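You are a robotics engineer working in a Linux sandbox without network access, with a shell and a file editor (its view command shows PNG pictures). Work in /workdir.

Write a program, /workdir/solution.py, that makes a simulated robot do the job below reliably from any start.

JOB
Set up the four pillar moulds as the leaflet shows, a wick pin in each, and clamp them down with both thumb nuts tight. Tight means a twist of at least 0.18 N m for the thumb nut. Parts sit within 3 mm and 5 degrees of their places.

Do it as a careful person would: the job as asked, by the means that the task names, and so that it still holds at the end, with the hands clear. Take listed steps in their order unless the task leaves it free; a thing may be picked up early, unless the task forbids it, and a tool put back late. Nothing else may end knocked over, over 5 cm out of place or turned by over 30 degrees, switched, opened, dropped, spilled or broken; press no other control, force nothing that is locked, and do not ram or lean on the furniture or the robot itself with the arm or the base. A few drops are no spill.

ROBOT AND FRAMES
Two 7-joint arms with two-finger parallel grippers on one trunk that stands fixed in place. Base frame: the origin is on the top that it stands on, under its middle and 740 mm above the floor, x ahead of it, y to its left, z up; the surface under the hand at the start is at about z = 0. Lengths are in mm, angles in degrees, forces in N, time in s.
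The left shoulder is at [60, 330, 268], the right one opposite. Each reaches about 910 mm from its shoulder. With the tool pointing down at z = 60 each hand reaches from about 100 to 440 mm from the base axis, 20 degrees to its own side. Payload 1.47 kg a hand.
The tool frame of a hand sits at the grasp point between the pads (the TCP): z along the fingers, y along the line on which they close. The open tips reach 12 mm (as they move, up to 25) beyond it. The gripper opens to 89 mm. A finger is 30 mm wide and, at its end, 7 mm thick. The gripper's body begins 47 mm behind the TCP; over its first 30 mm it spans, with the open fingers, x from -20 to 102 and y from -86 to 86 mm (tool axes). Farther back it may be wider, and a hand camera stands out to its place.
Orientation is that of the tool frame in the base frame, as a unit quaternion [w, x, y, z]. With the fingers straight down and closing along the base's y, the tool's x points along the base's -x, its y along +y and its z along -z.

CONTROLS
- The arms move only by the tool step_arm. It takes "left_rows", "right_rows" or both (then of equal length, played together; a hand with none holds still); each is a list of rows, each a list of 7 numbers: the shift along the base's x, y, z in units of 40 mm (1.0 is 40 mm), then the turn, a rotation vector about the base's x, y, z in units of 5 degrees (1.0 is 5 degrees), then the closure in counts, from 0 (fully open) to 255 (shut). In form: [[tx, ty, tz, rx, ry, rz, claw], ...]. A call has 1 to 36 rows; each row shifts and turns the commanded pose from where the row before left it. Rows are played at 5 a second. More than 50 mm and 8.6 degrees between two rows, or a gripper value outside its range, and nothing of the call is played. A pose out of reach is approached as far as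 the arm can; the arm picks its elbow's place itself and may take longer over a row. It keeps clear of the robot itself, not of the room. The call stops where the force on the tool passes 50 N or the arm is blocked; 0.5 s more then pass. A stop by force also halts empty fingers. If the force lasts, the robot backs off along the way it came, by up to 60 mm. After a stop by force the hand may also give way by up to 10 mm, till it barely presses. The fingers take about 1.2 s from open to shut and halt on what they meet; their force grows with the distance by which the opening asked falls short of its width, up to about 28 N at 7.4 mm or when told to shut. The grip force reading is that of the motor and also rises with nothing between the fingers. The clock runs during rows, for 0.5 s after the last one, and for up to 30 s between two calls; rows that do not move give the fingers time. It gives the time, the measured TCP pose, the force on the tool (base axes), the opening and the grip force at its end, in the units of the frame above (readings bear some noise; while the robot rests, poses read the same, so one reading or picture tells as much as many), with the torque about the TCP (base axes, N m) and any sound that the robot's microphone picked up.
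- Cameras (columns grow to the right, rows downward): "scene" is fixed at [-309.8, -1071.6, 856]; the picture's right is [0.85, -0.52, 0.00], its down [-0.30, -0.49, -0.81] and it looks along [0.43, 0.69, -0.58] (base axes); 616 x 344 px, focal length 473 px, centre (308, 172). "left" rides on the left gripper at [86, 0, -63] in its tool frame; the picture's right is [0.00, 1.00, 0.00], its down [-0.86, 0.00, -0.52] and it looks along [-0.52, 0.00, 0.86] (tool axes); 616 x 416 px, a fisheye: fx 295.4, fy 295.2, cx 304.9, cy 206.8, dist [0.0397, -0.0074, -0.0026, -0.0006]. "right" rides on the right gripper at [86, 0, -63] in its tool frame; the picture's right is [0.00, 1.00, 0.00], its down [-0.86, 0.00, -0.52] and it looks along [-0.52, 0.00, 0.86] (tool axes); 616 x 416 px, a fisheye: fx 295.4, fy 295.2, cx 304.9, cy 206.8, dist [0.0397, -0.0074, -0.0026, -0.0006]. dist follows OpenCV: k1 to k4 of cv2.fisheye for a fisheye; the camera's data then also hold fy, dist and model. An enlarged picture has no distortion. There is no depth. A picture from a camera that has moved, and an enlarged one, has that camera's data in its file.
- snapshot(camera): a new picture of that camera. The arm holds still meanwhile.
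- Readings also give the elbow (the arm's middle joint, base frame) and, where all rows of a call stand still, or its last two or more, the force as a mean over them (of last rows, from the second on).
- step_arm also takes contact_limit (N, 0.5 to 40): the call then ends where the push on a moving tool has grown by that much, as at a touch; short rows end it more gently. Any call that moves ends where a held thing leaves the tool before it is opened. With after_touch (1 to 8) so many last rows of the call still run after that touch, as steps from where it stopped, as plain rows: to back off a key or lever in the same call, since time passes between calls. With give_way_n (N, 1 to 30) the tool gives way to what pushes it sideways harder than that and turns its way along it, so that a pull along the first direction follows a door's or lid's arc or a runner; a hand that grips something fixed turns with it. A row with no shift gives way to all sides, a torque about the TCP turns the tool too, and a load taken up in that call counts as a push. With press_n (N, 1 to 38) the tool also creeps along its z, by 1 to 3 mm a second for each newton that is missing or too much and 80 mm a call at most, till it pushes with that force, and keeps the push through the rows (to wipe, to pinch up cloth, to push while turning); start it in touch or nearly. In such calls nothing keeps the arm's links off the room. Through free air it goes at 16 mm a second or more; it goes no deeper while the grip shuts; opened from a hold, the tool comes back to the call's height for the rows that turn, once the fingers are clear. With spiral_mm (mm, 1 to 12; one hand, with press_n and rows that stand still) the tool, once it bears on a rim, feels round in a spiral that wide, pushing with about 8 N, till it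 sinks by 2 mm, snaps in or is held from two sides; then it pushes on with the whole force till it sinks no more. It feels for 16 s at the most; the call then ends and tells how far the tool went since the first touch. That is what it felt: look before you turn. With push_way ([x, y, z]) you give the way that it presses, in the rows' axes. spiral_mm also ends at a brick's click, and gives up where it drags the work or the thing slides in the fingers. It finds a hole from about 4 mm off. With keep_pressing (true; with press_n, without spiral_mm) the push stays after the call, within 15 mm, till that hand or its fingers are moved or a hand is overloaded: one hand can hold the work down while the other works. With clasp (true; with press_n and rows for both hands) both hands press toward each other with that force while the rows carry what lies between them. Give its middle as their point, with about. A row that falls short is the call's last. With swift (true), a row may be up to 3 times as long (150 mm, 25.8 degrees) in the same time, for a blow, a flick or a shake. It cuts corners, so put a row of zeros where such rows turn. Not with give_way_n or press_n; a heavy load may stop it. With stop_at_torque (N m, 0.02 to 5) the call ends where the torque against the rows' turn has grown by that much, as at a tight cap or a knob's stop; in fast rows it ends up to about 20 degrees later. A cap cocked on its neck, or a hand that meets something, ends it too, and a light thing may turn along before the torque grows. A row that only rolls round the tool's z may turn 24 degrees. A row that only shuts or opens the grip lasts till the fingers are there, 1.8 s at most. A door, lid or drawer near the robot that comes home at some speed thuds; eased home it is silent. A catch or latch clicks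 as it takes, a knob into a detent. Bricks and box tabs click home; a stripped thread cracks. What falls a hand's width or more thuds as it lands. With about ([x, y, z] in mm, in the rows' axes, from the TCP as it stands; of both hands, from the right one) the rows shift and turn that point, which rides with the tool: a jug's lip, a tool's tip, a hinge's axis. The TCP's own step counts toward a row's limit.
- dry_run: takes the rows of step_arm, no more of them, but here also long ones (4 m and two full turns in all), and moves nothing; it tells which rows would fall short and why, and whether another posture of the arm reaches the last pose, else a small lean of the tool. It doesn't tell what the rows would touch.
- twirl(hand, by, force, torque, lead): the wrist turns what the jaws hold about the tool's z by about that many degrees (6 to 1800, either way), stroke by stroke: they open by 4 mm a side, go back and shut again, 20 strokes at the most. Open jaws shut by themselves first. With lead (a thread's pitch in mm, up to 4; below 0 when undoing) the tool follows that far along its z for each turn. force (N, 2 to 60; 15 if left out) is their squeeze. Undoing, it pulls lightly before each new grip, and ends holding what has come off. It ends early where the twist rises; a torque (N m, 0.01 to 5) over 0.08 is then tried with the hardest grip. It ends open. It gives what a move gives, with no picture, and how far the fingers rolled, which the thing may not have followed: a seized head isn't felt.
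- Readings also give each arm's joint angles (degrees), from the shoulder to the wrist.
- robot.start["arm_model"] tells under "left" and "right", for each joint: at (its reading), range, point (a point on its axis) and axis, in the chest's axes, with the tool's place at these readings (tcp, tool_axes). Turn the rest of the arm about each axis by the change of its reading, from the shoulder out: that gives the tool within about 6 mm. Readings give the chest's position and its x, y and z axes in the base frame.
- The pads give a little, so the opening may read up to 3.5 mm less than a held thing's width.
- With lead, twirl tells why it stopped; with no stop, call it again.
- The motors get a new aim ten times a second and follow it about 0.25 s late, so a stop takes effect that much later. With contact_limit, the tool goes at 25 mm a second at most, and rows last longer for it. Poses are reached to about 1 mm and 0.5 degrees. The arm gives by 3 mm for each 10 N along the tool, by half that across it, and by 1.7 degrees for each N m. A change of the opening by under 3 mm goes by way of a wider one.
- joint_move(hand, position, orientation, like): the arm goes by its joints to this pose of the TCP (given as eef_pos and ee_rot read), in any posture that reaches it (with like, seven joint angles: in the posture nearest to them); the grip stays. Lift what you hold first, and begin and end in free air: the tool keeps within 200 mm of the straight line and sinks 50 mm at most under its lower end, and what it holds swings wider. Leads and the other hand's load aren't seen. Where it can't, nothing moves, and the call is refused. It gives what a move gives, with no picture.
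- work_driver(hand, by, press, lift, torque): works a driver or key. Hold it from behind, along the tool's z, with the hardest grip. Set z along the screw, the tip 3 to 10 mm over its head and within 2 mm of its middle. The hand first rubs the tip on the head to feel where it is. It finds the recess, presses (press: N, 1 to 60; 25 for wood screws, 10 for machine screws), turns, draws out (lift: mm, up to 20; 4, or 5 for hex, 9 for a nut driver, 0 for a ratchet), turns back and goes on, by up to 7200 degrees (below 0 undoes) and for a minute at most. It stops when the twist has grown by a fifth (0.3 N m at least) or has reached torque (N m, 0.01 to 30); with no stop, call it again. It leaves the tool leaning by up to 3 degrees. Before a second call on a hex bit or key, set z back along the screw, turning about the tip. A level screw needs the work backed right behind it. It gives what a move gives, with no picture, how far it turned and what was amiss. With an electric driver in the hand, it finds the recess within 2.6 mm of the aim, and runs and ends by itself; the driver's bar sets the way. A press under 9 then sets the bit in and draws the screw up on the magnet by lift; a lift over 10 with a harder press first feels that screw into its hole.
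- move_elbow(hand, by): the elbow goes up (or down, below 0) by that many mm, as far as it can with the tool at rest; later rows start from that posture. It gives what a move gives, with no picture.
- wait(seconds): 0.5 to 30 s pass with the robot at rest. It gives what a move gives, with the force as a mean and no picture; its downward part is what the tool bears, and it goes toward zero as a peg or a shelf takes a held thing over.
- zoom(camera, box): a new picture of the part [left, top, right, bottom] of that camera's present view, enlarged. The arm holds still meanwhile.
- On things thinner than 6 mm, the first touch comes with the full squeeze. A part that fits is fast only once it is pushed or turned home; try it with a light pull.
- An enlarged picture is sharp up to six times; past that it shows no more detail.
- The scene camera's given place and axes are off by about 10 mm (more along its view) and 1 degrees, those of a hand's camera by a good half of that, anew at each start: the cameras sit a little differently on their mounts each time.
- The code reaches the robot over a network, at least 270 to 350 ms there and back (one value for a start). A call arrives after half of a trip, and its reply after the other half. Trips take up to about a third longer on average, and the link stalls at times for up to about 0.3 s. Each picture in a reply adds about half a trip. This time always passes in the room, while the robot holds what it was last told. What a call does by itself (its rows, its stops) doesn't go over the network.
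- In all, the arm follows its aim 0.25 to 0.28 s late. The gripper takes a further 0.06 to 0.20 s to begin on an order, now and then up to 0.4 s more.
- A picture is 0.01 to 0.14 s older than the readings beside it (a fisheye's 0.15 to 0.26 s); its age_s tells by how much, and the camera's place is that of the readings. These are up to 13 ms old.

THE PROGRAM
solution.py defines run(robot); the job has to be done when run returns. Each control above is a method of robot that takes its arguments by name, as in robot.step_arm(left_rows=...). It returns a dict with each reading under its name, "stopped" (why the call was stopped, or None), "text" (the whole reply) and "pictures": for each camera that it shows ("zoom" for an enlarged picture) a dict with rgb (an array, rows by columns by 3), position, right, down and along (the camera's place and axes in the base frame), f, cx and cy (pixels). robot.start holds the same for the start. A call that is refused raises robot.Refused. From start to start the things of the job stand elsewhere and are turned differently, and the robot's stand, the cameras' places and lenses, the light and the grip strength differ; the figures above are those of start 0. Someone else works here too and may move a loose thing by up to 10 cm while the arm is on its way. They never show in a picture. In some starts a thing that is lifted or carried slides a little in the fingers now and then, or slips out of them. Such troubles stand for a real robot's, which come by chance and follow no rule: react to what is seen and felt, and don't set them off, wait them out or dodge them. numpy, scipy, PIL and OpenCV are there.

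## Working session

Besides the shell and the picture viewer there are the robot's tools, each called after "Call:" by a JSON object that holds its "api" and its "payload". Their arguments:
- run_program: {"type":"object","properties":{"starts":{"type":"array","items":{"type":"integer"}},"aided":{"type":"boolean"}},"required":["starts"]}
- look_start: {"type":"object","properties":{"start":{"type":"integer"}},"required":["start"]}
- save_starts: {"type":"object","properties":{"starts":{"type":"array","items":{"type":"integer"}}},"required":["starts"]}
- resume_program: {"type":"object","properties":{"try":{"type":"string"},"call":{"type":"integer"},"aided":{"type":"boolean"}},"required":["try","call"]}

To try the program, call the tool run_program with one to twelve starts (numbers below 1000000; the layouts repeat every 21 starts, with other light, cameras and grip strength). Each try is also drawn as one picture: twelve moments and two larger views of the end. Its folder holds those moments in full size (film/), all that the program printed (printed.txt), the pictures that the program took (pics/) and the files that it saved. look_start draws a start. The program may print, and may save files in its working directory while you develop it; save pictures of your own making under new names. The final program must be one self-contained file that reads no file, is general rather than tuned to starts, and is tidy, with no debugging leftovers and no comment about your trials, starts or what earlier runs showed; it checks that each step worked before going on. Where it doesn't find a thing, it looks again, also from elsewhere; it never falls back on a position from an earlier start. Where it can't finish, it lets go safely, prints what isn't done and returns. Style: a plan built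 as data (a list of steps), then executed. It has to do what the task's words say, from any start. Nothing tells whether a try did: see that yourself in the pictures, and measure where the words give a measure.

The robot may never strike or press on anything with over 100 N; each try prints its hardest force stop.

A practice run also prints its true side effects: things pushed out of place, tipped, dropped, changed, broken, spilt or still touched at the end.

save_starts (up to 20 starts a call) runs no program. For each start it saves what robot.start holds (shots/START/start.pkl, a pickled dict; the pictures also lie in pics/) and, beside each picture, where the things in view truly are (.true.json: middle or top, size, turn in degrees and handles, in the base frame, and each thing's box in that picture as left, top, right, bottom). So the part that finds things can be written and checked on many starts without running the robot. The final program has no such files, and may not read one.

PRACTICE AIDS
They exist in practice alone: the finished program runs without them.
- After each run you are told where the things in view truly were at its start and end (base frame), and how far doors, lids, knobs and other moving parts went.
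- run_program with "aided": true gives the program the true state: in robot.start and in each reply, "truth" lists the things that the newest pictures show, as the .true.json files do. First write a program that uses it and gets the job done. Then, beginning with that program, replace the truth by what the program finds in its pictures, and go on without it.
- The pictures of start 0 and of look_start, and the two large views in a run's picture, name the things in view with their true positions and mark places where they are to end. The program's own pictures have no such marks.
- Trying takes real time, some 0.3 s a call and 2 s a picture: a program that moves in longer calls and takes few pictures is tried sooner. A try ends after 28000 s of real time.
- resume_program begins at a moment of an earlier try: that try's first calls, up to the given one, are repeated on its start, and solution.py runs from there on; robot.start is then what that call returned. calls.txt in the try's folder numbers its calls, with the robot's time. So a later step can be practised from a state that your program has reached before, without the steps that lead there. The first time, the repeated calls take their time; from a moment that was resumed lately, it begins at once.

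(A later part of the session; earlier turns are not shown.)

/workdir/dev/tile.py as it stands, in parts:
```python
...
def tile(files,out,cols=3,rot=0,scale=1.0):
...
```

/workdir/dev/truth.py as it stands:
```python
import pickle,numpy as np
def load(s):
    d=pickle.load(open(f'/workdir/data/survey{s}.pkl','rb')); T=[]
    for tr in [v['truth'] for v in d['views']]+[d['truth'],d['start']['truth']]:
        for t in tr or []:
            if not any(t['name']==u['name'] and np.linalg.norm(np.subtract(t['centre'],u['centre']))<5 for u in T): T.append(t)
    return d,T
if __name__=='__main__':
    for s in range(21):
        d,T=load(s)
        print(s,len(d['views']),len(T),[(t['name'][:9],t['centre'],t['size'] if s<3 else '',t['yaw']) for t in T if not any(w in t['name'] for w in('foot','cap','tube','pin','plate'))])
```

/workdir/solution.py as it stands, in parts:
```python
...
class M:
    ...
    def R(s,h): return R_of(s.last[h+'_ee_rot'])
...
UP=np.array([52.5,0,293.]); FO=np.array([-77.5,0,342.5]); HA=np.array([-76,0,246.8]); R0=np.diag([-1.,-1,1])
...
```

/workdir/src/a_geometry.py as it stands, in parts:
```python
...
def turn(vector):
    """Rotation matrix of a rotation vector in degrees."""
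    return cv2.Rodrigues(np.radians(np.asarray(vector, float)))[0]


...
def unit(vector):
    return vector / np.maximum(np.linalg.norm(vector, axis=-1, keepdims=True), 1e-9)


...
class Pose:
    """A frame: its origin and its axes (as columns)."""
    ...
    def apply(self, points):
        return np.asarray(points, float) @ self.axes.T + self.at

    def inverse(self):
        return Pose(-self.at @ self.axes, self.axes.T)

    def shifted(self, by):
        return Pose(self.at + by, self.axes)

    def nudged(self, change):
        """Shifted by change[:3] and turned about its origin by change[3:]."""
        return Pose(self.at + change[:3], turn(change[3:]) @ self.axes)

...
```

View /tmp/t.png

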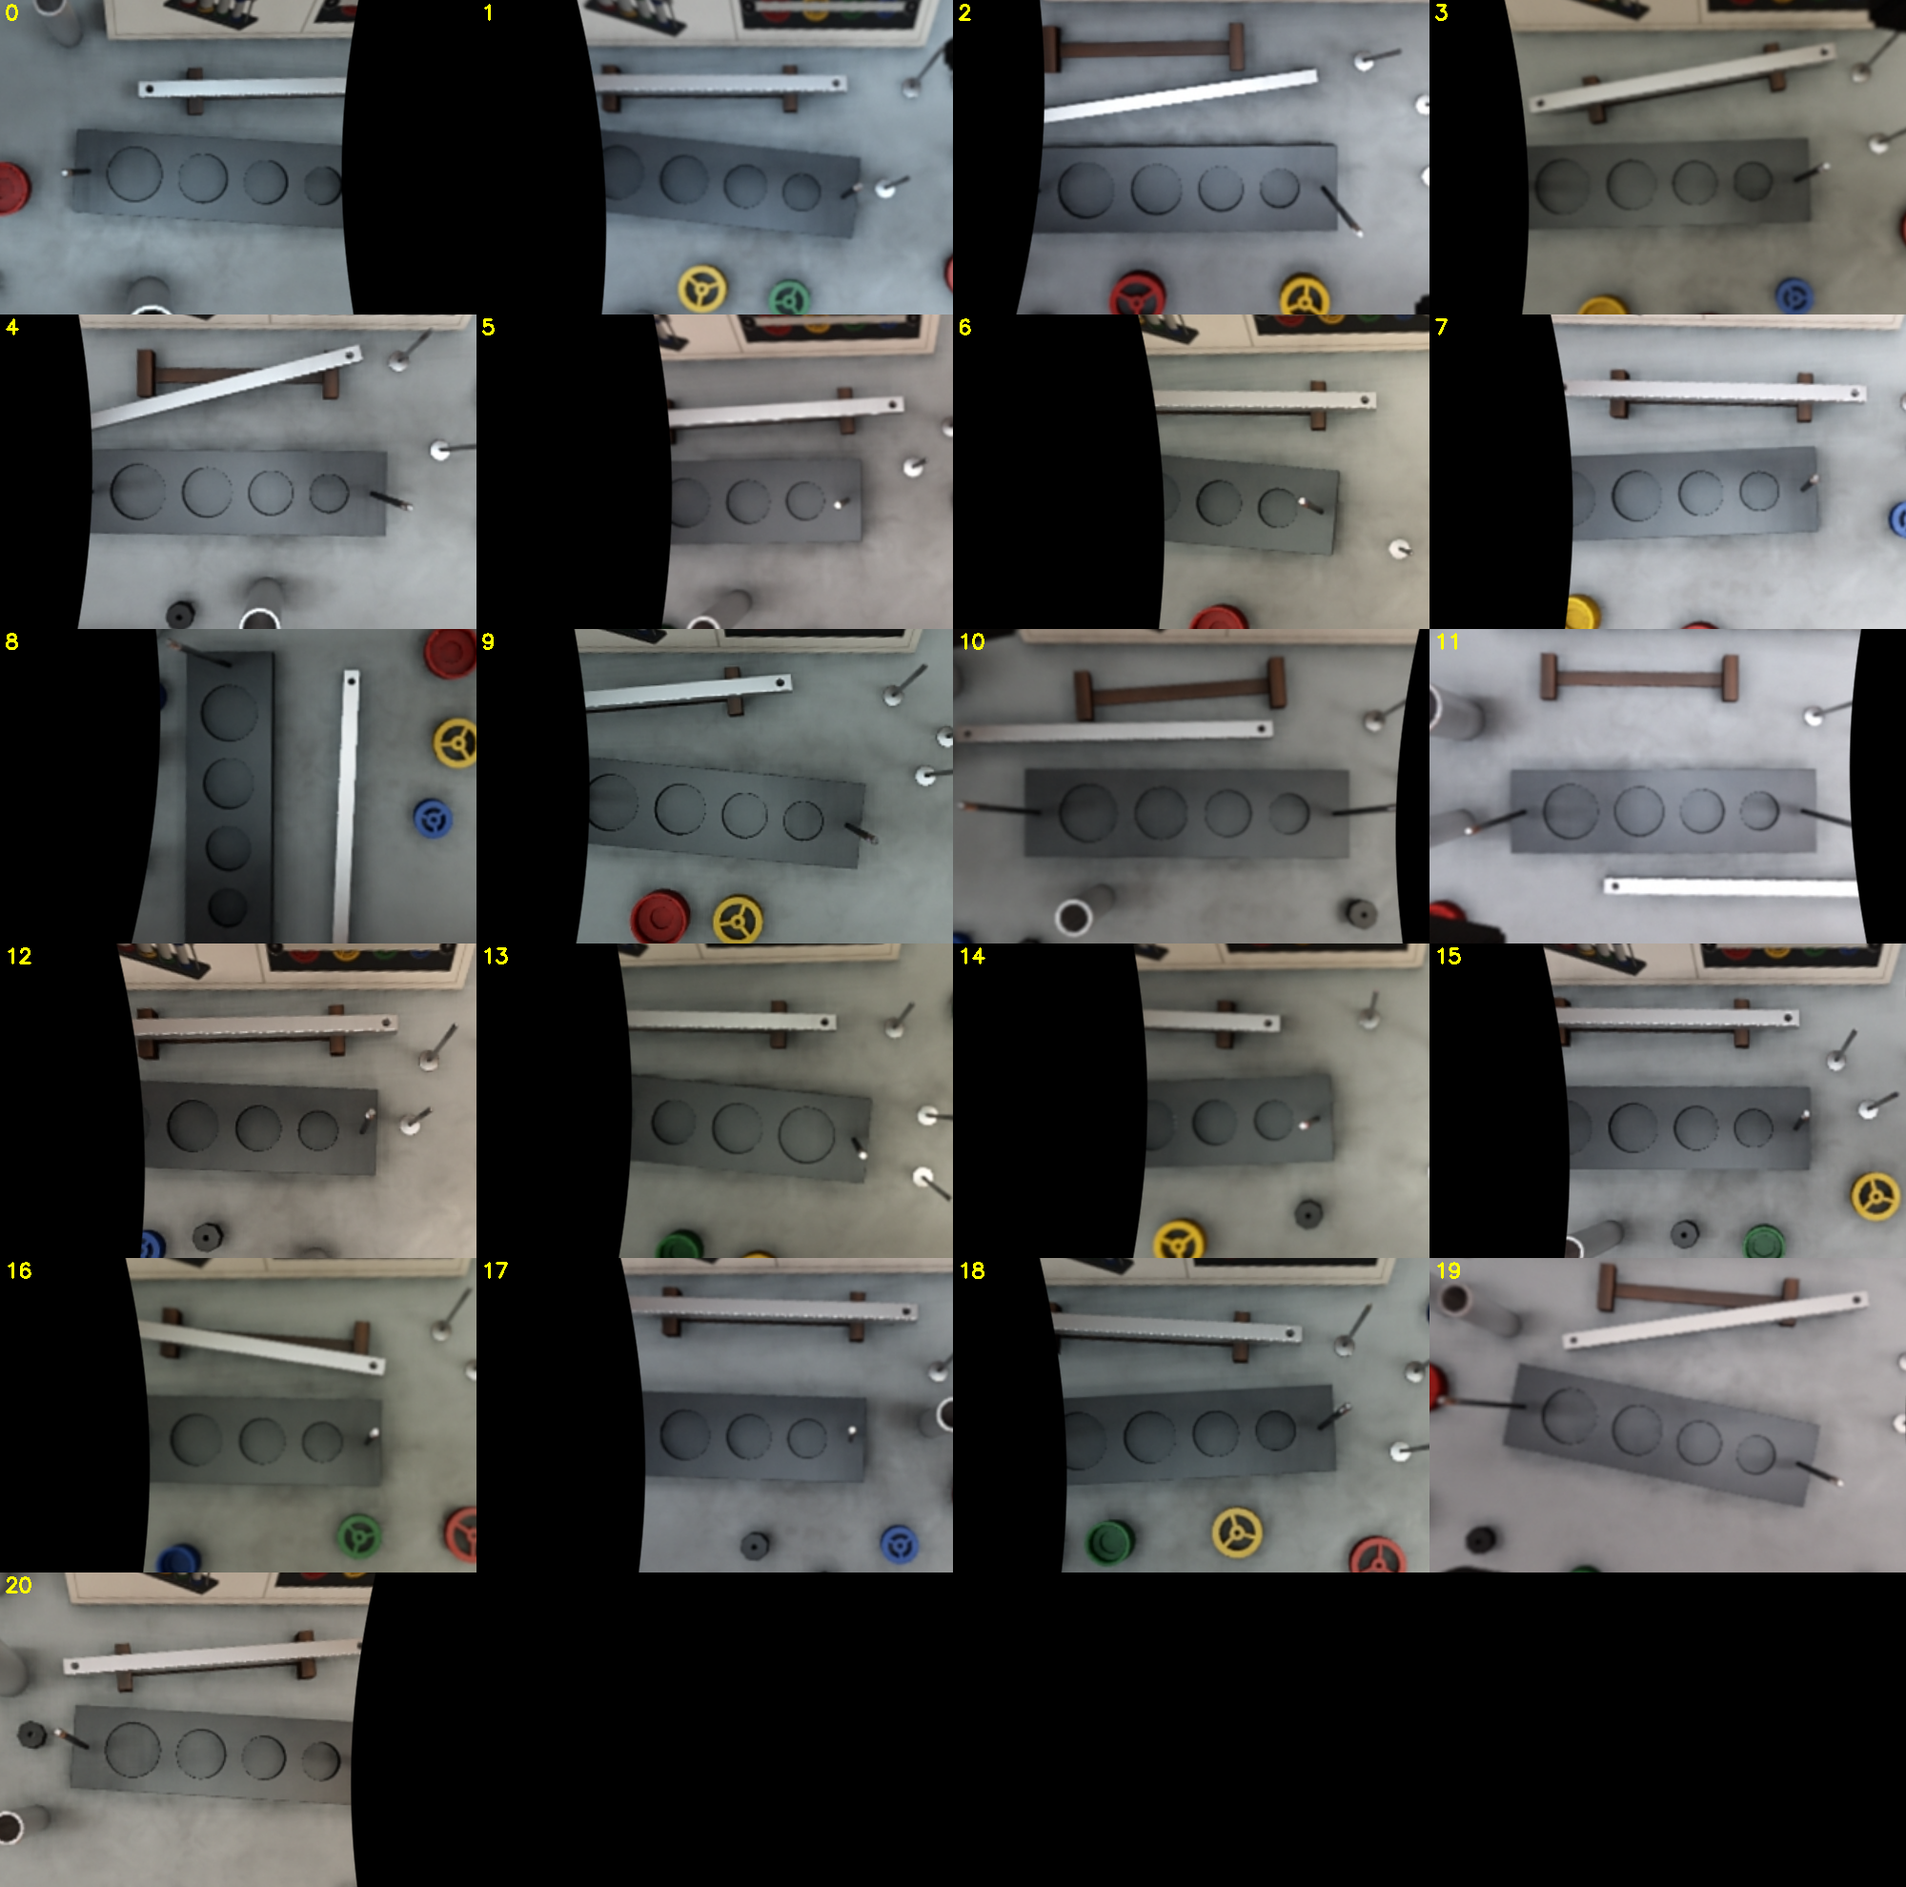

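```bash
cd /workdir
cat > src/b_kit.py <<'E'
# ------------------------------------------------------------------- the kit

COLOURS = ("red", "yellow", "green", "blue")
RING_RADIUS = dict(zip(COLOURS, (29.0, 26.0, 23.0, 20.0)))     # feet and caps
TUBE_RADIUS = dict(zip(COLOURS, (24.0, 21.0, 18.0, 15.0)))
RECESS_AT = dict(zip(COLOURS, (-100.0, -27.0, 41.0, 105.0)))   # along the plate
HEIGHT = {"foot": 20.0, "pin": 100.0, "tube": 90.0, "cap": 14.0, "bar": 14.0, "nut": 16.0, "plate": 12.0}
PLATE_HALF = (165.0, 45.0)
BAR_HALF = (160.0, 8.0)
STUD_AT, STUD_RADIUS, STUD_TOP = 150.0, 4.0, 140.0
RECESS_PLAY = 0.5
PIN_RADIUS, DISC_RADIUS, DISC_HEIGHT = 2.5, 11.0, 4.0
TUBE_WALL = 2.0
HOLE_RADIUS = 4.5
NUT_RADIUS = 16.0


class Shape:
    """The edges of a part in its own frame, whose origin is the middle of its underside.

    An edge is a row of points, each with its tangent and the normals of the two
    faces that meet there.  `channel` and `sign` tell how the part stands out.
    """

    def __init__(self, channel="grey", sign=0):
        self.channel, self.sign = channel, sign
        self.samples = np.zeros((0, 4, 3))
        self.inner = np.zeros(0, bool)
        self.walls = []

    def add(self, points, tangents, face_a, face_b, inner=False):
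        rows = np.stack(np.broadcast_arrays(points, tangents, face_a, face_b), axis=1)
        self.samples = np.concatenate([self.samples, rows])
        self.inner = np.concatenate([self.inner, np.full(len(rows), inner)])
        return self

    def circle(self, radius, z, face=1, hole=False, inner=False, x=0.0, count=64):
        angle = (np.arange(count) + 0.5) * 2 * np.pi / count
        out = np.column_stack([np.cos(angle), np.sin(angle), np.zeros(count)])
        return self.add(out * radius + [x, 0, z], np.cross(UP, out), face * UP, -out if hole else out, inner or hole)

    def wall(self, radius, low, high, x=0.0, count=10):
        self.walls.append((radius, np.linspace(low, high, count + 2)[1:-1], x))
        return self

    def cylinder(self, radius, low, high, count=4):
        return self.circle(radius, high).circle(radius, low, -1).wall(radius, low, high, count=count)

    def box(self, half_x, half_y, height, spacing):
        half, eye = np.array([half_x, half_y, height / 2]), np.eye(3)
        for along in range(3):
            a, b = (along + 1) % 3, (along + 2) % 3
            count = max(4, int(2 * half[along] / spacing))
            row = np.outer(np.linspace(-1, 1, count + 2)[1:-1] * half[along], eye[along]) + UP * height / 2
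            for face_a in (eye[a], -eye[a]):
                for face_b in (eye[b], -eye[b]):
                    self.add(row + (face_a + face_b) * half, eye[along], face_a, face_b)
        return self

    def seen_from(self, eye):
        """Points, tangents, outward directions and contrast signs of the edges that show."""
        points, tangents, face_a, face_b = self.samples.transpose(1, 0, 2)
        front_a, front_b = (np.sum((eye - points) * face, axis=1) > 0 for face in (face_a, face_b))
        shown = np.where(self.inner, front_a, front_a != front_b)
        rows = [(points[shown], tangents[shown], (face_a + face_b)[shown], np.where(self.inner, 0, self.sign)[shown])]
        for radius, heights, x in self.walls:
            distance = np.hypot(eye[0] - x, eye[1])
            for side in (-1, 1) if distance > 1.3 * radius else ():
                angle = np.arctan2(eye[1], eye[0] - x) + side * np.arccos(radius / distance)
                out = np.tile([np.cos(angle), np.sin(angle), 0], (len(heights), 1))
                rows.append((out * radius + np.outer(heights, UP) + [x, 0, 0], np.tile(UP, (len(heights), 1)),
                             out, np.full(len(heights), self.sign)))
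        return [np.concatenate(column) for column in zip(*rows)]


def shape_of(kind, colour=None):
    height = HEIGHT[kind]
    if kind in ("foot", "cap"):
        return Shape(colour, 1).cylinder(RING_RADIUS[colour], 0, height)
    if kind == "tube":
        radius = TUBE_RADIUS[colour]
        return (Shape().circle(radius, height, inner=True, count=48).circle(radius - TUBE_WALL, height, hole=True)
                .circle(radius, 0, -1, count=48).wall(radius, 0, height, count=14))
    if kind == "pin":
        return (Shape().circle(DISC_RADIUS, DISC_HEIGHT, count=40).circle(DISC_RADIUS, 0, -1, count=40)
                .wall(PIN_RADIUS, DISC_HEIGHT, height - 8, count=20))
    if kind == "nut":
        return Shape("light", -1).cylinder(NUT_RADIUS, 0, height, count=2)
    if kind == "bar":
        shape = Shape().box(*BAR_HALF, height, spacing=8)
        for x in (-STUD_AT, STUD_AT):
            shape.circle(HOLE_RADIUS, height, hole=True, x=x, count=16)
        return shape
    shape = Shape("light", -1).box(*PLATE_HALF, height, spacing=6)
    for colour in COLOURS:
        shape.circle(RING_RADIUS[colour] + RECESS_PLAY, height, hole=True, x=RECESS_AT[colour], count=32)
    return shape


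@dataclass(eq=False)
class Part:
    kind: str
    colour: str = None       # for a tube: the colour of the foot that it fits
    pose: Pose = None
    placed: bool = False

    def __post_init__(self):
        self.shape = shape_of(self.kind, self.colour)

    def __str__(self):
        return f"{self.colour} {self.kind}" if self.colour else self.kind

    @property
    def height(self):
        return HEIGHT[self.kind]

    @property
    def radius(self):
        """Half the width at which the fingers hold it."""
        if self.kind in ("foot", "cap"):
            return RING_RADIUS[self.colour]
        if self.kind == "tube":
            return TUBE_RADIUS[self.colour]
        return {"pin": PIN_RADIUS, "nut": NUT_RADIUS, "bar": BAR_HALF[1], "plate": PLATE_HALF[1]}[self.kind]


E
cat > src/c_hand.py <<'E'
# ---------------------------------------------------------- the hand's shape

CAMERA_ON_TOOL = Pose([86, 0, -63], np.array([[0, -0.8561, -0.5168], [1, 0, 0], [0, -0.5168, 0.8561]]))
FULL_OPENING = 89.0


def tip_reach(opening):
    """How far the finger tips stand beyond the TCP."""
    return float(np.sqrt(55.0 ** 2 - (opening / 2 - 9.7) ** 2) - 29.9)


def finger_hulls(opening):
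    """Corner points of the convex pieces of both fingers, in the tool frame."""
    gap, tip = opening / 2, tip_reach(opening)
    knuckle = (np.interp(opening, [0, 47, 89], [52, 72, 86]), np.interp(opening, [0, 47, 89], [-36, -46, -63]))
    pad = [(15, gap, tip), (15, gap + 7.5, tip), (15, gap, tip - 33), (15, gap + 13, tip - 33)]
    links = [(15, gap + 1, tip - 33), (15, gap + 15, tip - 33), (15, min(gap + 2, 30), -46), (9, *knuckle),
             (9, knuckle[0] - 4, knuckle[1] + 8), (9, 50, knuckle[1] - 22)]
    return [np.array([(sx * x, sy * y, z) for x, y, z in piece for sx in (-1, 1)])
            for piece in (pad, links) for sy in (-1, 1)]


def slab(*levels):
    """Corner points of a convex piece, given as (z, x from, x to, half width in y) at some levels."""
    return np.array([(x, sy * y, z) for z, x0, x1, y in levels for x in (x0, x1) for sy in (-1, 1)], float)


PALM_HULL = slab((-45, -21, 21, 51), (-100, -24, 24, 51), (-145, -24, 24, 43))
BODY_HULLS = [PALM_HULL,
              slab((-45, -22, 22, 25), (-100, -32, 32, 20), (-145, -37, 37, 18)),
              slab((-76, -57, -30, 15), (-113, -57, -30, 15)),                      # connector box
              slab((-59, 88, 94, 15), (-72, 70, 103, 15), (-93, 80, 100, 15)),      # camera
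              slab((-80, 74, 80, 6), (-108, 30, 50, 6), (-120, 30, 34, 6)),         # its stalk
              slab((-145, -38, 38, 50), (-200, -45, 45, 50))]                       # wrist


E
cat > src/d_vision.py <<'E'
# ------------------------------------------------- pictures and edge fitting

CHANNELS = {"red": (1, -0.5, -0.5), "yellow": (0.5, 0.5, -1), "green": (-0.7, 1.4, -0.7), "blue": (-0.5, -0.5, 1),
            "light": (0.33, 0.34, 0.33)}
SHIFT_X, SHIFT_Y, SHIFT_Z, TURN_X, TURN_Y, TURN_Z = np.eye(6)


class Mount:
    """What is learnt about a hand's camera: how it sits (shift and turn), and its arm's offset."""

    def __init__(self):
        self.error = np.zeros(9)


class View:
    """A picture of a hand camera, with its place and the pixels that the fingers hide."""

    def __init__(self, picture, mount, opening=FULL_OPENING):
        self.mount = mount
        self.rgb = picture["rgb"]
        axes = np.column_stack([picture[name] for name in ("right", "down", "along")])
        self.given = Pose(picture["position"], Rotation.from_matrix(axes).as_matrix())
        self.focal = np.array([picture["f"], picture.get("fy", picture["f"])])
        self.centre = np.array([picture["cx"], picture["cy"]])
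        self.distortion = picture.get("dist") if picture.get("model") == "fisheye" else None
        self.open_pixels = self.mask_hand(opening)

    @property
    def eye(self):
        error = self.mount.error
        return (self.given @ Pose(error[:3], turn(error[3:6]))).shifted(error[6:])

    @property
    def tool(self):
        return (self.given @ CAMERA_ON_TOOL.inverse()).shifted(self.mount.error[6:])

    def project(self, points):
        eye = self.eye
        local = (points - eye.at) @ eye.axes
        if self.distortion is None:
            return self.centre + self.focal * local[..., :2] / np.maximum(local[..., 2:], 1e-3)
        radius = np.hypot(local[..., :1], local[..., 1:2]) + 1e-9
        angle = np.arctan2(radius, local[..., 2:])
        bent = angle * np.polyval([*self.distortion[::-1], 1], np.minimum(angle, 1.3) ** 2)
        return self.centre + self.focal * local[..., :2] * bent / radius

    def mask_hand(self, opening):
        rows, columns = self.rgb.shape[:2]
        mask = np.zeros((rows, columns), np.uint8)
        mask[3:-3, 3:-3] = 1
        if self.distortion is not None:
            v, u = np.mgrid[:rows, :columns]
            mask[np.hypot(u - self.centre[0], v - self.centre[1]) > 1.07 * self.focal[0]] = 0
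        for hull in finger_hulls(opening) + [PALM_HULL]:
            grown = hull + 1.5 * np.sign(hull - hull.mean(axis=0))
            pixels = np.clip(self.project(self.tool.apply(grown)), -5000, 5000).astype(np.int32)
            cv2.fillConvexPoly(mask, cv2.convexHull(pixels), 0)
        return mask

    def sample(self, image, pixels, smooth=True):
        flat = np.clip(pixels, -9, 2000).astype(np.float32).reshape(len(pixels), -1, 2)
        values = cv2.remap(image, flat, None, cv2.INTER_LINEAR if smooth else cv2.INTER_NEAREST)
        return values.reshape(pixels.shape[:-1] + image.shape[2:])

    def shows(self, pixels):
        return self.sample(self.open_pixels, pixels, smooth=False) > 0


def hidden_by(solids, eye, points):
    """Which points lie behind one of the upright cylinders (x, y, radius, top)."""
    hidden = np.zeros(len(points), bool)
    ray = eye - points
    for x, y, radius, top in solids:
        to_axis = np.array([x, y]) - points[:, :2]
        nearest = np.sum(to_axis * ray[:, :2], axis=1) / (np.sum(ray[:, :2] ** 2, axis=1) + 1e-9)
        below_top = (top - points[:, 2]) / np.maximum(ray[:, 2], 1e-3)
        share = np.clip(np.minimum(nearest, below_top), 0, 1)
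        hidden |= (below_top > 0) & (np.linalg.norm(to_axis - share[:, None] * ray[:, :2], axis=1) < radius)
    return hidden


class Scan:
    """The edge strength along short lines across a shape's edges, as one view shows them."""

    def __init__(self, view, shape, pose, reach, solids=()):
        self.view, eye = view, view.eye
        points, tangents, outward, signs = shape.seen_from(pose.inverse().apply(eye.at))
        world = pose.apply(points)
        pixels = view.project(world)
        keep = view.shows(pixels) & ~hidden_by(solids, eye.at, world) if len(points) else np.zeros(0, bool)
        self.count = int(keep.sum())
        self.share = self.count / max(len(points), 1)
        if self.count < 8:
            self.count = 0
            return
        self.points, world, self.pixels, signs = points[keep], world[keep], pixels[keep], signs[keep]
        along = unit(view.project(world + 0.1 * tangents[keep] @ pose.axes.T) - self.pixels)
        across = along[:, ::-1] * [1, -1]
        out = view.project(world + 0.1 * outward[keep] @ pose.axes.T) - self.pixels
        self.across = across * np.where(np.sum(across * out, axis=1) < 0, -1, 1)[:, None]
        self.scale = float(np.median(np.linalg.norm(world - eye.at, axis=1)) / view.focal[0])    # mm a pixel
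        steps = int(2 * reach / self.scale) + 8
        self.offsets = np.arange(-steps, steps + 1) * 0.5
        lines = self.pixels[:, None] + self.offsets[:, None] * self.across[:, None]
        width = np.clip(0.5 / self.scale, 0.7, 2.5)
        rgb = np.mean([view.sample(view.rgb, lines + side * width * along[:, None]) for side in (-1, 0, 1)], axis=0)
        blur = np.clip(0.35 / self.scale, 1.3, 3.0)
        slope = ndimage.gaussian_filter1d(rgb, blur, axis=1, order=1, mode="nearest") * blur
        if shape.channel == "grey":
            strength = np.sqrt(np.mean(slope ** 2, axis=2))
        else:
            slope = slope @ CHANNELS[shape.channel]
            strength = np.where(signs[:, None] == 0, np.abs(slope), np.maximum(-signs[:, None] * slope, 0))
        self.strength = strength / (0.012 * (rgb.mean(axis=(1, 2))[:, None] + 40)) * view.shows(lines)

    def misfit(self, pose, found):
        """Distances (mm) from the shape's edges at this pose to the found ones."""
        moved = self.view.project(pose.apply(self.points)) - self.pixels
        return (np.sum(moved * self.across, axis=1) - found) * self.scale

    def gradient(self, pose, freedoms):
        return np.column_stack([self.misfit(pose.nudged(0.1 * freedom), 0) / 0.1 for freedom in freedoms])

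    def votes(self, shifts, coarseness):
        """Summed support for each row of edge shifts (mm)."""
        support = self.strength / (self.strength + 2.5)
        support = ndimage.maximum_filter1d(support, 1 + 2 * int(coarseness / self.scale), axis=1)
        column = np.rint(2 * shifts / self.scale).astype(int) + len(self.offsets) // 2
        return support[np.arange(self.count), np.clip(column, 0, len(self.offsets) - 1)].sum(axis=1)

    def peaks(self, spread):
        """Offset (pixels) and weight of the clearest edge near each point."""
        middle = self.strength[:, 1:-1]
        is_peak = (middle >= self.strength[:, :-2]) & (middle > self.strength[:, 2:])
        nearness = np.exp(-0.5 * (self.offsets[1:-1] / max(spread / self.scale, 1.2)) ** 2)
        best = np.argmax(is_peak * np.sqrt(middle) * nearness, axis=1) + 1
        left, top, right = (self.strength[np.arange(self.count), best + k] for k in (-1, 0, 1))
        found = self.offsets[best] + 0.25 * np.clip((right - left) / np.maximum(2 * top - left - right, 1e-6), -1, 1)
        return found, np.clip(top - 0.7, 0, 1) * is_peak[np.arange(self.count), best - 1]


@dataclass
class Fit:
    pose: Pose
    quality: float = 0.0     # share of the edges in view that were found where they belong
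    points: int = 0
    scans: tuple = ()


def fit(shape, pose, views, freedoms, spans, solids=()):
    """Move a shape till its edges lie on those in the views.

    `freedoms` are the ways in which it may move (rows for Pose.nudged) and `spans` how far it
    is searched along each; a span of 0 leaves that freedom to the final, local adjustment.
    """
    freedoms, spans = np.array(freedoms, float), np.array(spans, float)
    size = np.abs(shape.samples[:, 0]).max()
    lever = np.linalg.norm(freedoms[:, :3], axis=1) + np.radians(np.linalg.norm(freedoms[:, 3:], axis=1)) * size

    def scans_at(reach):
        return [scan for scan in (Scan(view, shape, pose, reach, solids) for view in views) if scan.count]

    while (spans * lever).max() > 0.6:
        scans = scans_at(np.linalg.norm(spans * lever))
        if not scans:
            return Fit(pose)
        cells = 8 if np.count_nonzero(spans) < 3 else 5
        grid = np.stack(np.meshgrid(*[np.linspace(-span, span, 2 * cells + 1 if span else 1) for span in spans]), -1)
        grid = grid.reshape(-1, len(spans))
        coarseness = (spans * lever).max() / cells
        votes = sum(scan.votes(grid @ scan.gradient(pose, freedoms).T, coarseness) for scan in scans)
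        pose = pose.nudged(grid[np.argmax(votes - 1e-3 * np.abs(grid).sum(axis=1))] @ freedoms)
        spans = spans * 0.35
    for spread in (0.7, 0.5, 0.35, 0.25):
        scans = scans_at(1.5)
        if not scans:
            return Fit(pose)
        found = [scan.peaks(spread) for scan in scans]
        gradient = np.vstack([scan.gradient(pose, freedoms) for scan in scans])
        gap = np.concatenate([offset * scan.scale for scan, (offset, _) in zip(scans, found)])
        blur = np.concatenate([np.full(scan.count, max(spread, 0.6 * scan.scale)) for scan in scans])
        clarity = np.concatenate([weight for _, weight in found])
        change = np.zeros(len(freedoms))
        for _ in range(4):
            weight = clarity / (blur ** 2 + (gap - gradient @ change) ** 2) ** 2 * blur ** 2
            change = np.linalg.solve(gradient.T * weight @ gradient + 0.3 * np.diag(lever ** 2), gradient.T * weight @ gap)
        pose = pose.nudged(change @ freedoms)
    close = np.abs(gap - gradient @ change) < np.maximum(0.5, 1.7 * blur)
    return Fit(pose, float(np.mean(clarity * close)), len(gap), scans)


def calibrate(mounts, sightings):
    """Adjust the camera mounts and the places of upright parts together.

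    `sightings` pairs each part with the scans in which it was found.
    """
    rows = [(index, scan, *scan.peaks(max(0.5, 1.2 * scan.scale)))
            for index, (_, scans) in enumerate(sightings) for scan in scans]
    prior = np.tile([4, 4, 4, 0.6, 0.6, 0.6, 0.5, 0.5, 0.5], len(mounts))
    starts = [part.pose for part, _ in sightings]

    def unpack(values):
        for mount, error in zip(mounts, values[:len(prior)].reshape(-1, 9)):
            mount.error = error.copy()
        return [start.shifted([*shift, 0]) for start, shift in zip(starts, values[len(prior):].reshape(-1, 2))]

    def misfit(values):
        poses = unpack(values)
        gaps = [scan.misfit(poses[index], found) * clarity / (0.25 + 0.4 * scan.scale)
                for index, scan, found, clarity in rows]
        gaps = np.concatenate(gaps)
        return np.concatenate([0.3 * np.sign(gaps) * np.sqrt(np.log1p(gaps ** 2)), values[:len(prior)] / prior])

    first = np.concatenate([mount.error for mount in mounts] + [np.zeros(2 * len(sightings))])
    solution = least_squares(lambda step: misfit(first + step - 1), np.ones(len(first)), diff_step=1e-3, max_nfev=8)
    for (part, _), pose in zip(sightings, unpack(first + solution.x - 1)):
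        part.pose = pose


E
cat > dev/lib.py <<'E'
import glob,sys,os,pickle,time
os.environ.setdefault('OMP_NUM_THREADS','1')
for f in sorted(glob.glob('/workdir/src/*.py')): exec(compile(open(f).read(),f,'exec'))
sys.path.insert(0,'/workdir/dev')
from truth import load
np.set_printoptions(precision=2,suppress=True,linewidth=170)
def overlay(view,items,scale=1):
    im=cv2.resize(view.rgb,None,fx=scale,fy=scale,interpolation=cv2.INTER_CUBIC).copy()
    m=cv2.resize(view.open_pixels,None,fx=scale,fy=scale,interpolation=cv2.INTER_NEAREST)
    cv2.drawContours(im,cv2.findContours(m,cv2.RETR_LIST,cv2.CHAIN_APPROX_NONE)[0],-1,(0,255,255),1)
    for shape,pose in items:
        P=shape.seen_from(pose.inverse().apply(view.eye.at))[0]
        for u,v in (view.project(pose.apply(P))+.5)*scale-.5:
            if 0<=u<im.shape[1] and 0<=v<im.shape[0]: cv2.circle(im,(int(round(u)),int(round(v))),1,(255,0,255),-1)
    return im
def save(ims,cols=3,out='/tmp/t.png'):
    h=max(i.shape[0] for i in ims); w=max(i.shape[1] for i in ims); cols=min(cols,len(ims)); rows=(len(ims)+cols-1)//cols
    W=np.zeros((h*rows,w*cols,3),np.uint8)
    for k,i in enumerate(ims):
        if i.ndim==2: i=np.dstack([i]*3)
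        W[k//cols*h:k//cols*h+i.shape[0],k%cols*w:k%cols*w+i.shape[1]]=np.clip(i,0,255)
    cv2.imwrite(out,W[...,::-1])
E
cat > /tmp/g.py <<'E'
import sys; sys.path.insert(0,'/workdir/dev')
from lib import *
for s in range(0,8):
    t0=time.time()
    d,T=load(s); mounts={'left':Mount(),'right':Mount()}
    views=[View(v['pic'],mounts[v['hand']]) for v in d['views']]
    parts=[(Part(t['name'].split()[-1],t['name'].split()[0],Pose([*t['centre'][:2],0])),t) for t in T if t['name'].split()[-1] in('foot','cap')]
    for span in (12,3,1.5):
        S=[]
        for p,t in parts:
            sc=[]
            for v in views:
                f=fit(p.shape,p.pose,[v],[SHIFT_X,SHIFT_Y],[span,span])
                if f.quality>0.7 and f.scans[0].share>0.8 and f.scans[0].scale<1.9: sc+=f.scans
            S.append((p,sc))
        calibrate(list(mounts.values()),S)
    E=np.array([p.pose.at[:2]-t['centre'][:2] for p,t in parts])
    print(s,sum(len(x[1]) for x in S),mounts['left'].error,mounts['right'].error,'err',E.mean(0),E.std(0),round(time.time()-t0,1))
    if s==1: save([overlay(v,[(p.shape,p.pose) for p,_ in parts],1.5) for v in views[1:4]+views[9:10]],2)
E
python3 /tmp/g.py
```

```text
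0 4 [-1.2   1.83 -4.35 -0.14 -0.12  0.01 -0.01  0.02  0.07] [-0.75  2.15 -3.9  -0.12  0.15  0.1   0.02 -0.02  0.07] err [73.08 53.47] [68.56 55.54] 1.3
1 11 [-1.8   2.47  3.58  0.05  0.24 -0.15  0.    0.   -0.05] [ 0. -0. -0.  0.  0. -0.  0.  0.  0.] err [ 26.91 -33.56] [57.26 82.57] 1.7
2 13 [ 0.43 -4.46 -3.26  0.36 -0.17  0.5   0.    0.    0.04] [-0.25  0.39 -2.44  0.03  0.05  0.01  0.    0.    0.04] err [2.44 3.15] [1.3  4.77] 2.0
3 11 [ 0.12  1.54 -5.94  0.02 -0.08 -0.12  0.02  0.05  0.1 ] [ 1.47  4.11 -3.9  -0.38  0.07  0.38 -0.02 -0.04  0.07] err [35.   87.04] [110.78 214.6 ] 2.3
4 6 [ 0.02  0.74 -3.74  0.01  0.02  0.    0.    0.    0.06] [-2.86  0.38 -4.68  0.22 -0.2  -0.1   0.    0.    0.07] err [67.04 16.38] [146.59 126.91] 2.0
5 2 [-0.01  0.56 -2.81  0.07  0.   -0.    0.    0.    0.04] [0. 0. 0. 0. 0. 0. 0. 0. 0.] err [ 22.82 -97.63] [ 82.7  130.74] 1.2
6 9 [-0.46  0.26 -4.6   0.12  0.04 -0.02  0.01  0.01  0.07] [ 1.62  2.32  1.67 -0.27  0.01  0.24 -0.01 -0.   -0.02] err [ 97.3  -41.31] [240.46  99.82] 1.5
7 8 [ 0.33  1.22 -3.59 -0.22  0.2   0.19  0.    0.    0.06] [-1.28  0.37 -2.36  0.02 -0.11 -0.05  0.    0.    0.04] err [137.07  47.51] [304.9  120.31] 1.5
```

View /tmp/t.png

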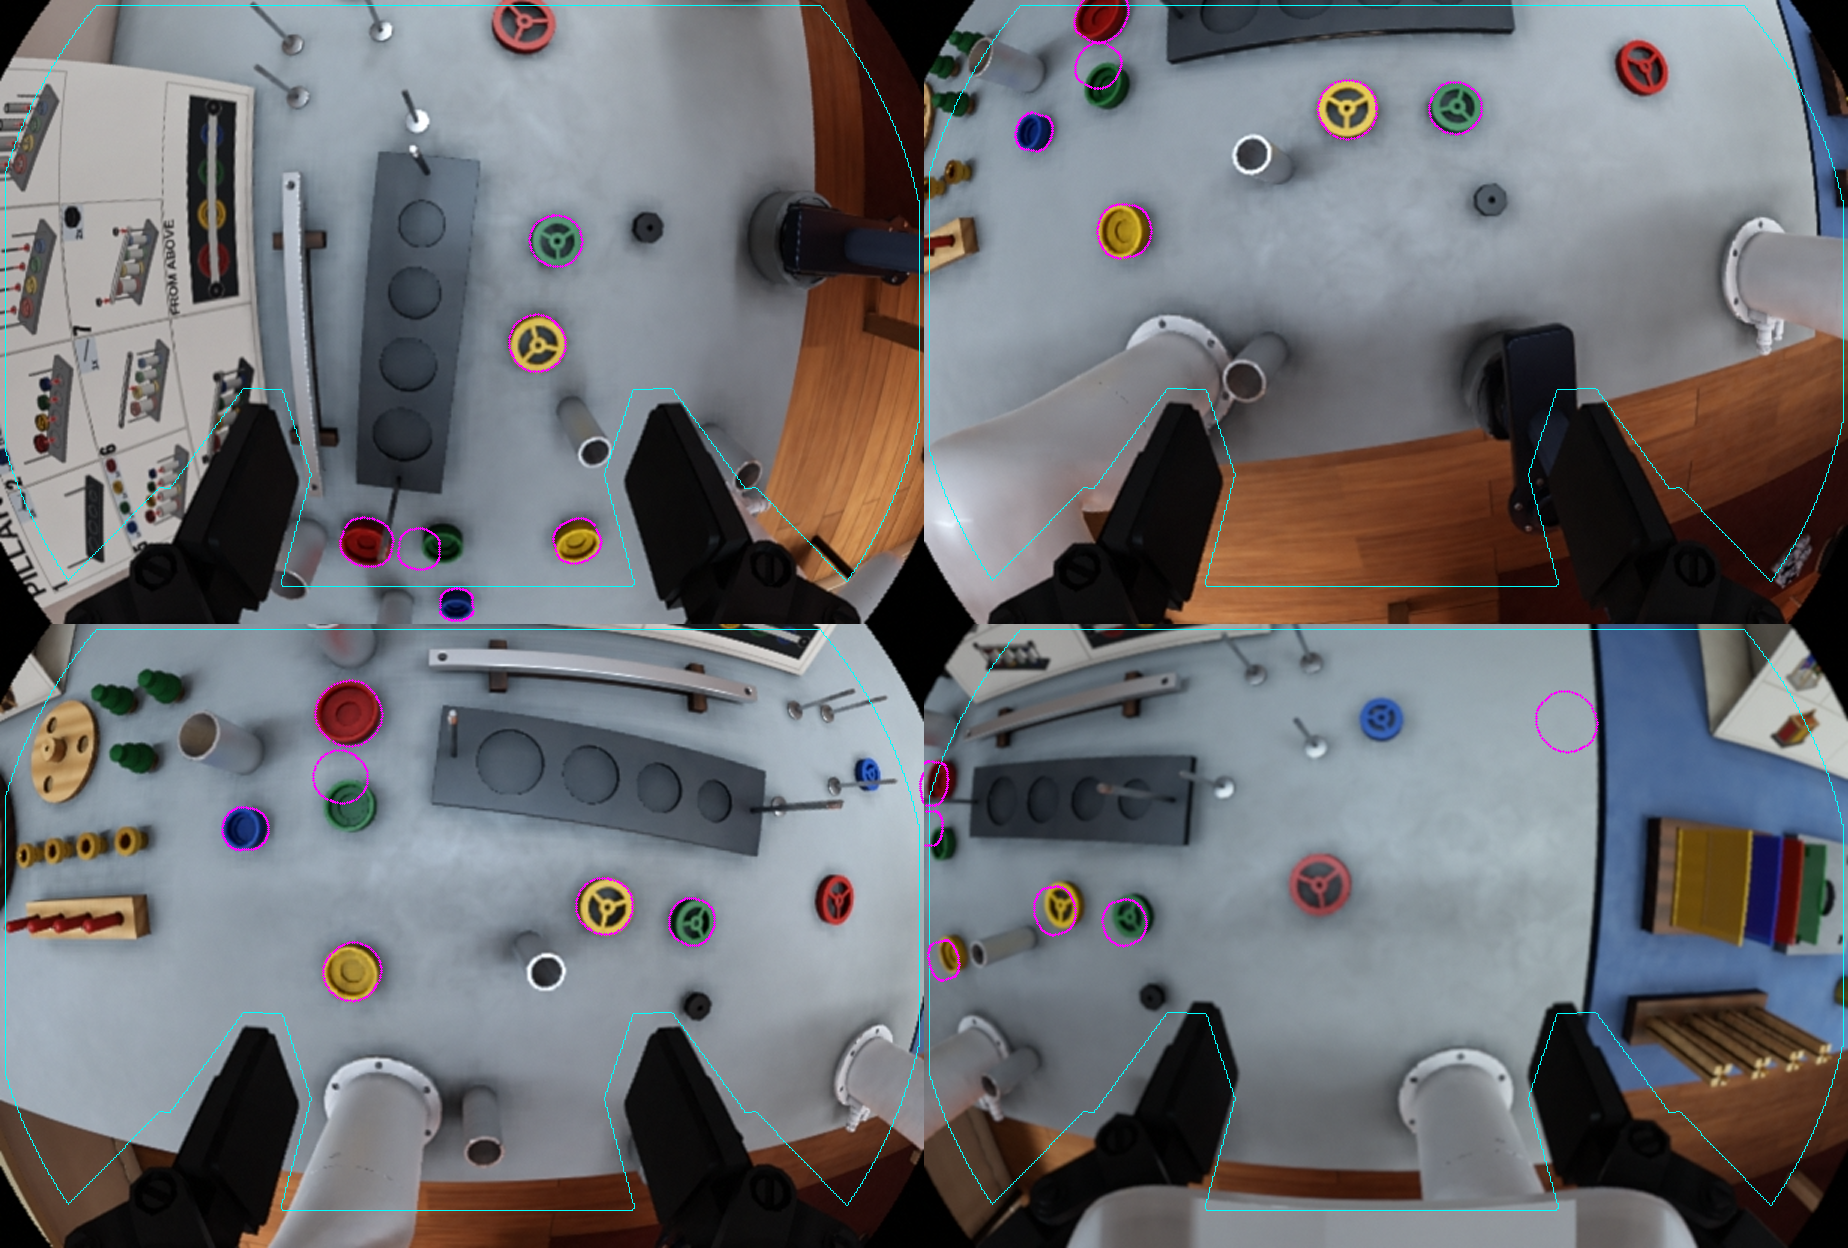

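```bash
cd /workdir; ls; wc -l src/*.py dev/*.py
```

```text
data
dev
pics
runs
shots
solution.py
src
start0
   93 src/a_geometry.py
  126 src/b_kit.py
   36 src/c_hand.py
  219 src/d_vision.py
   23 dev/kin0.py
   43 dev/kin1.py
   22 dev/lib.py
   34 dev/mini.py
   14 dev/tile.py
   11 dev/truth.py
   22 dev/v0.py
  643 total
```

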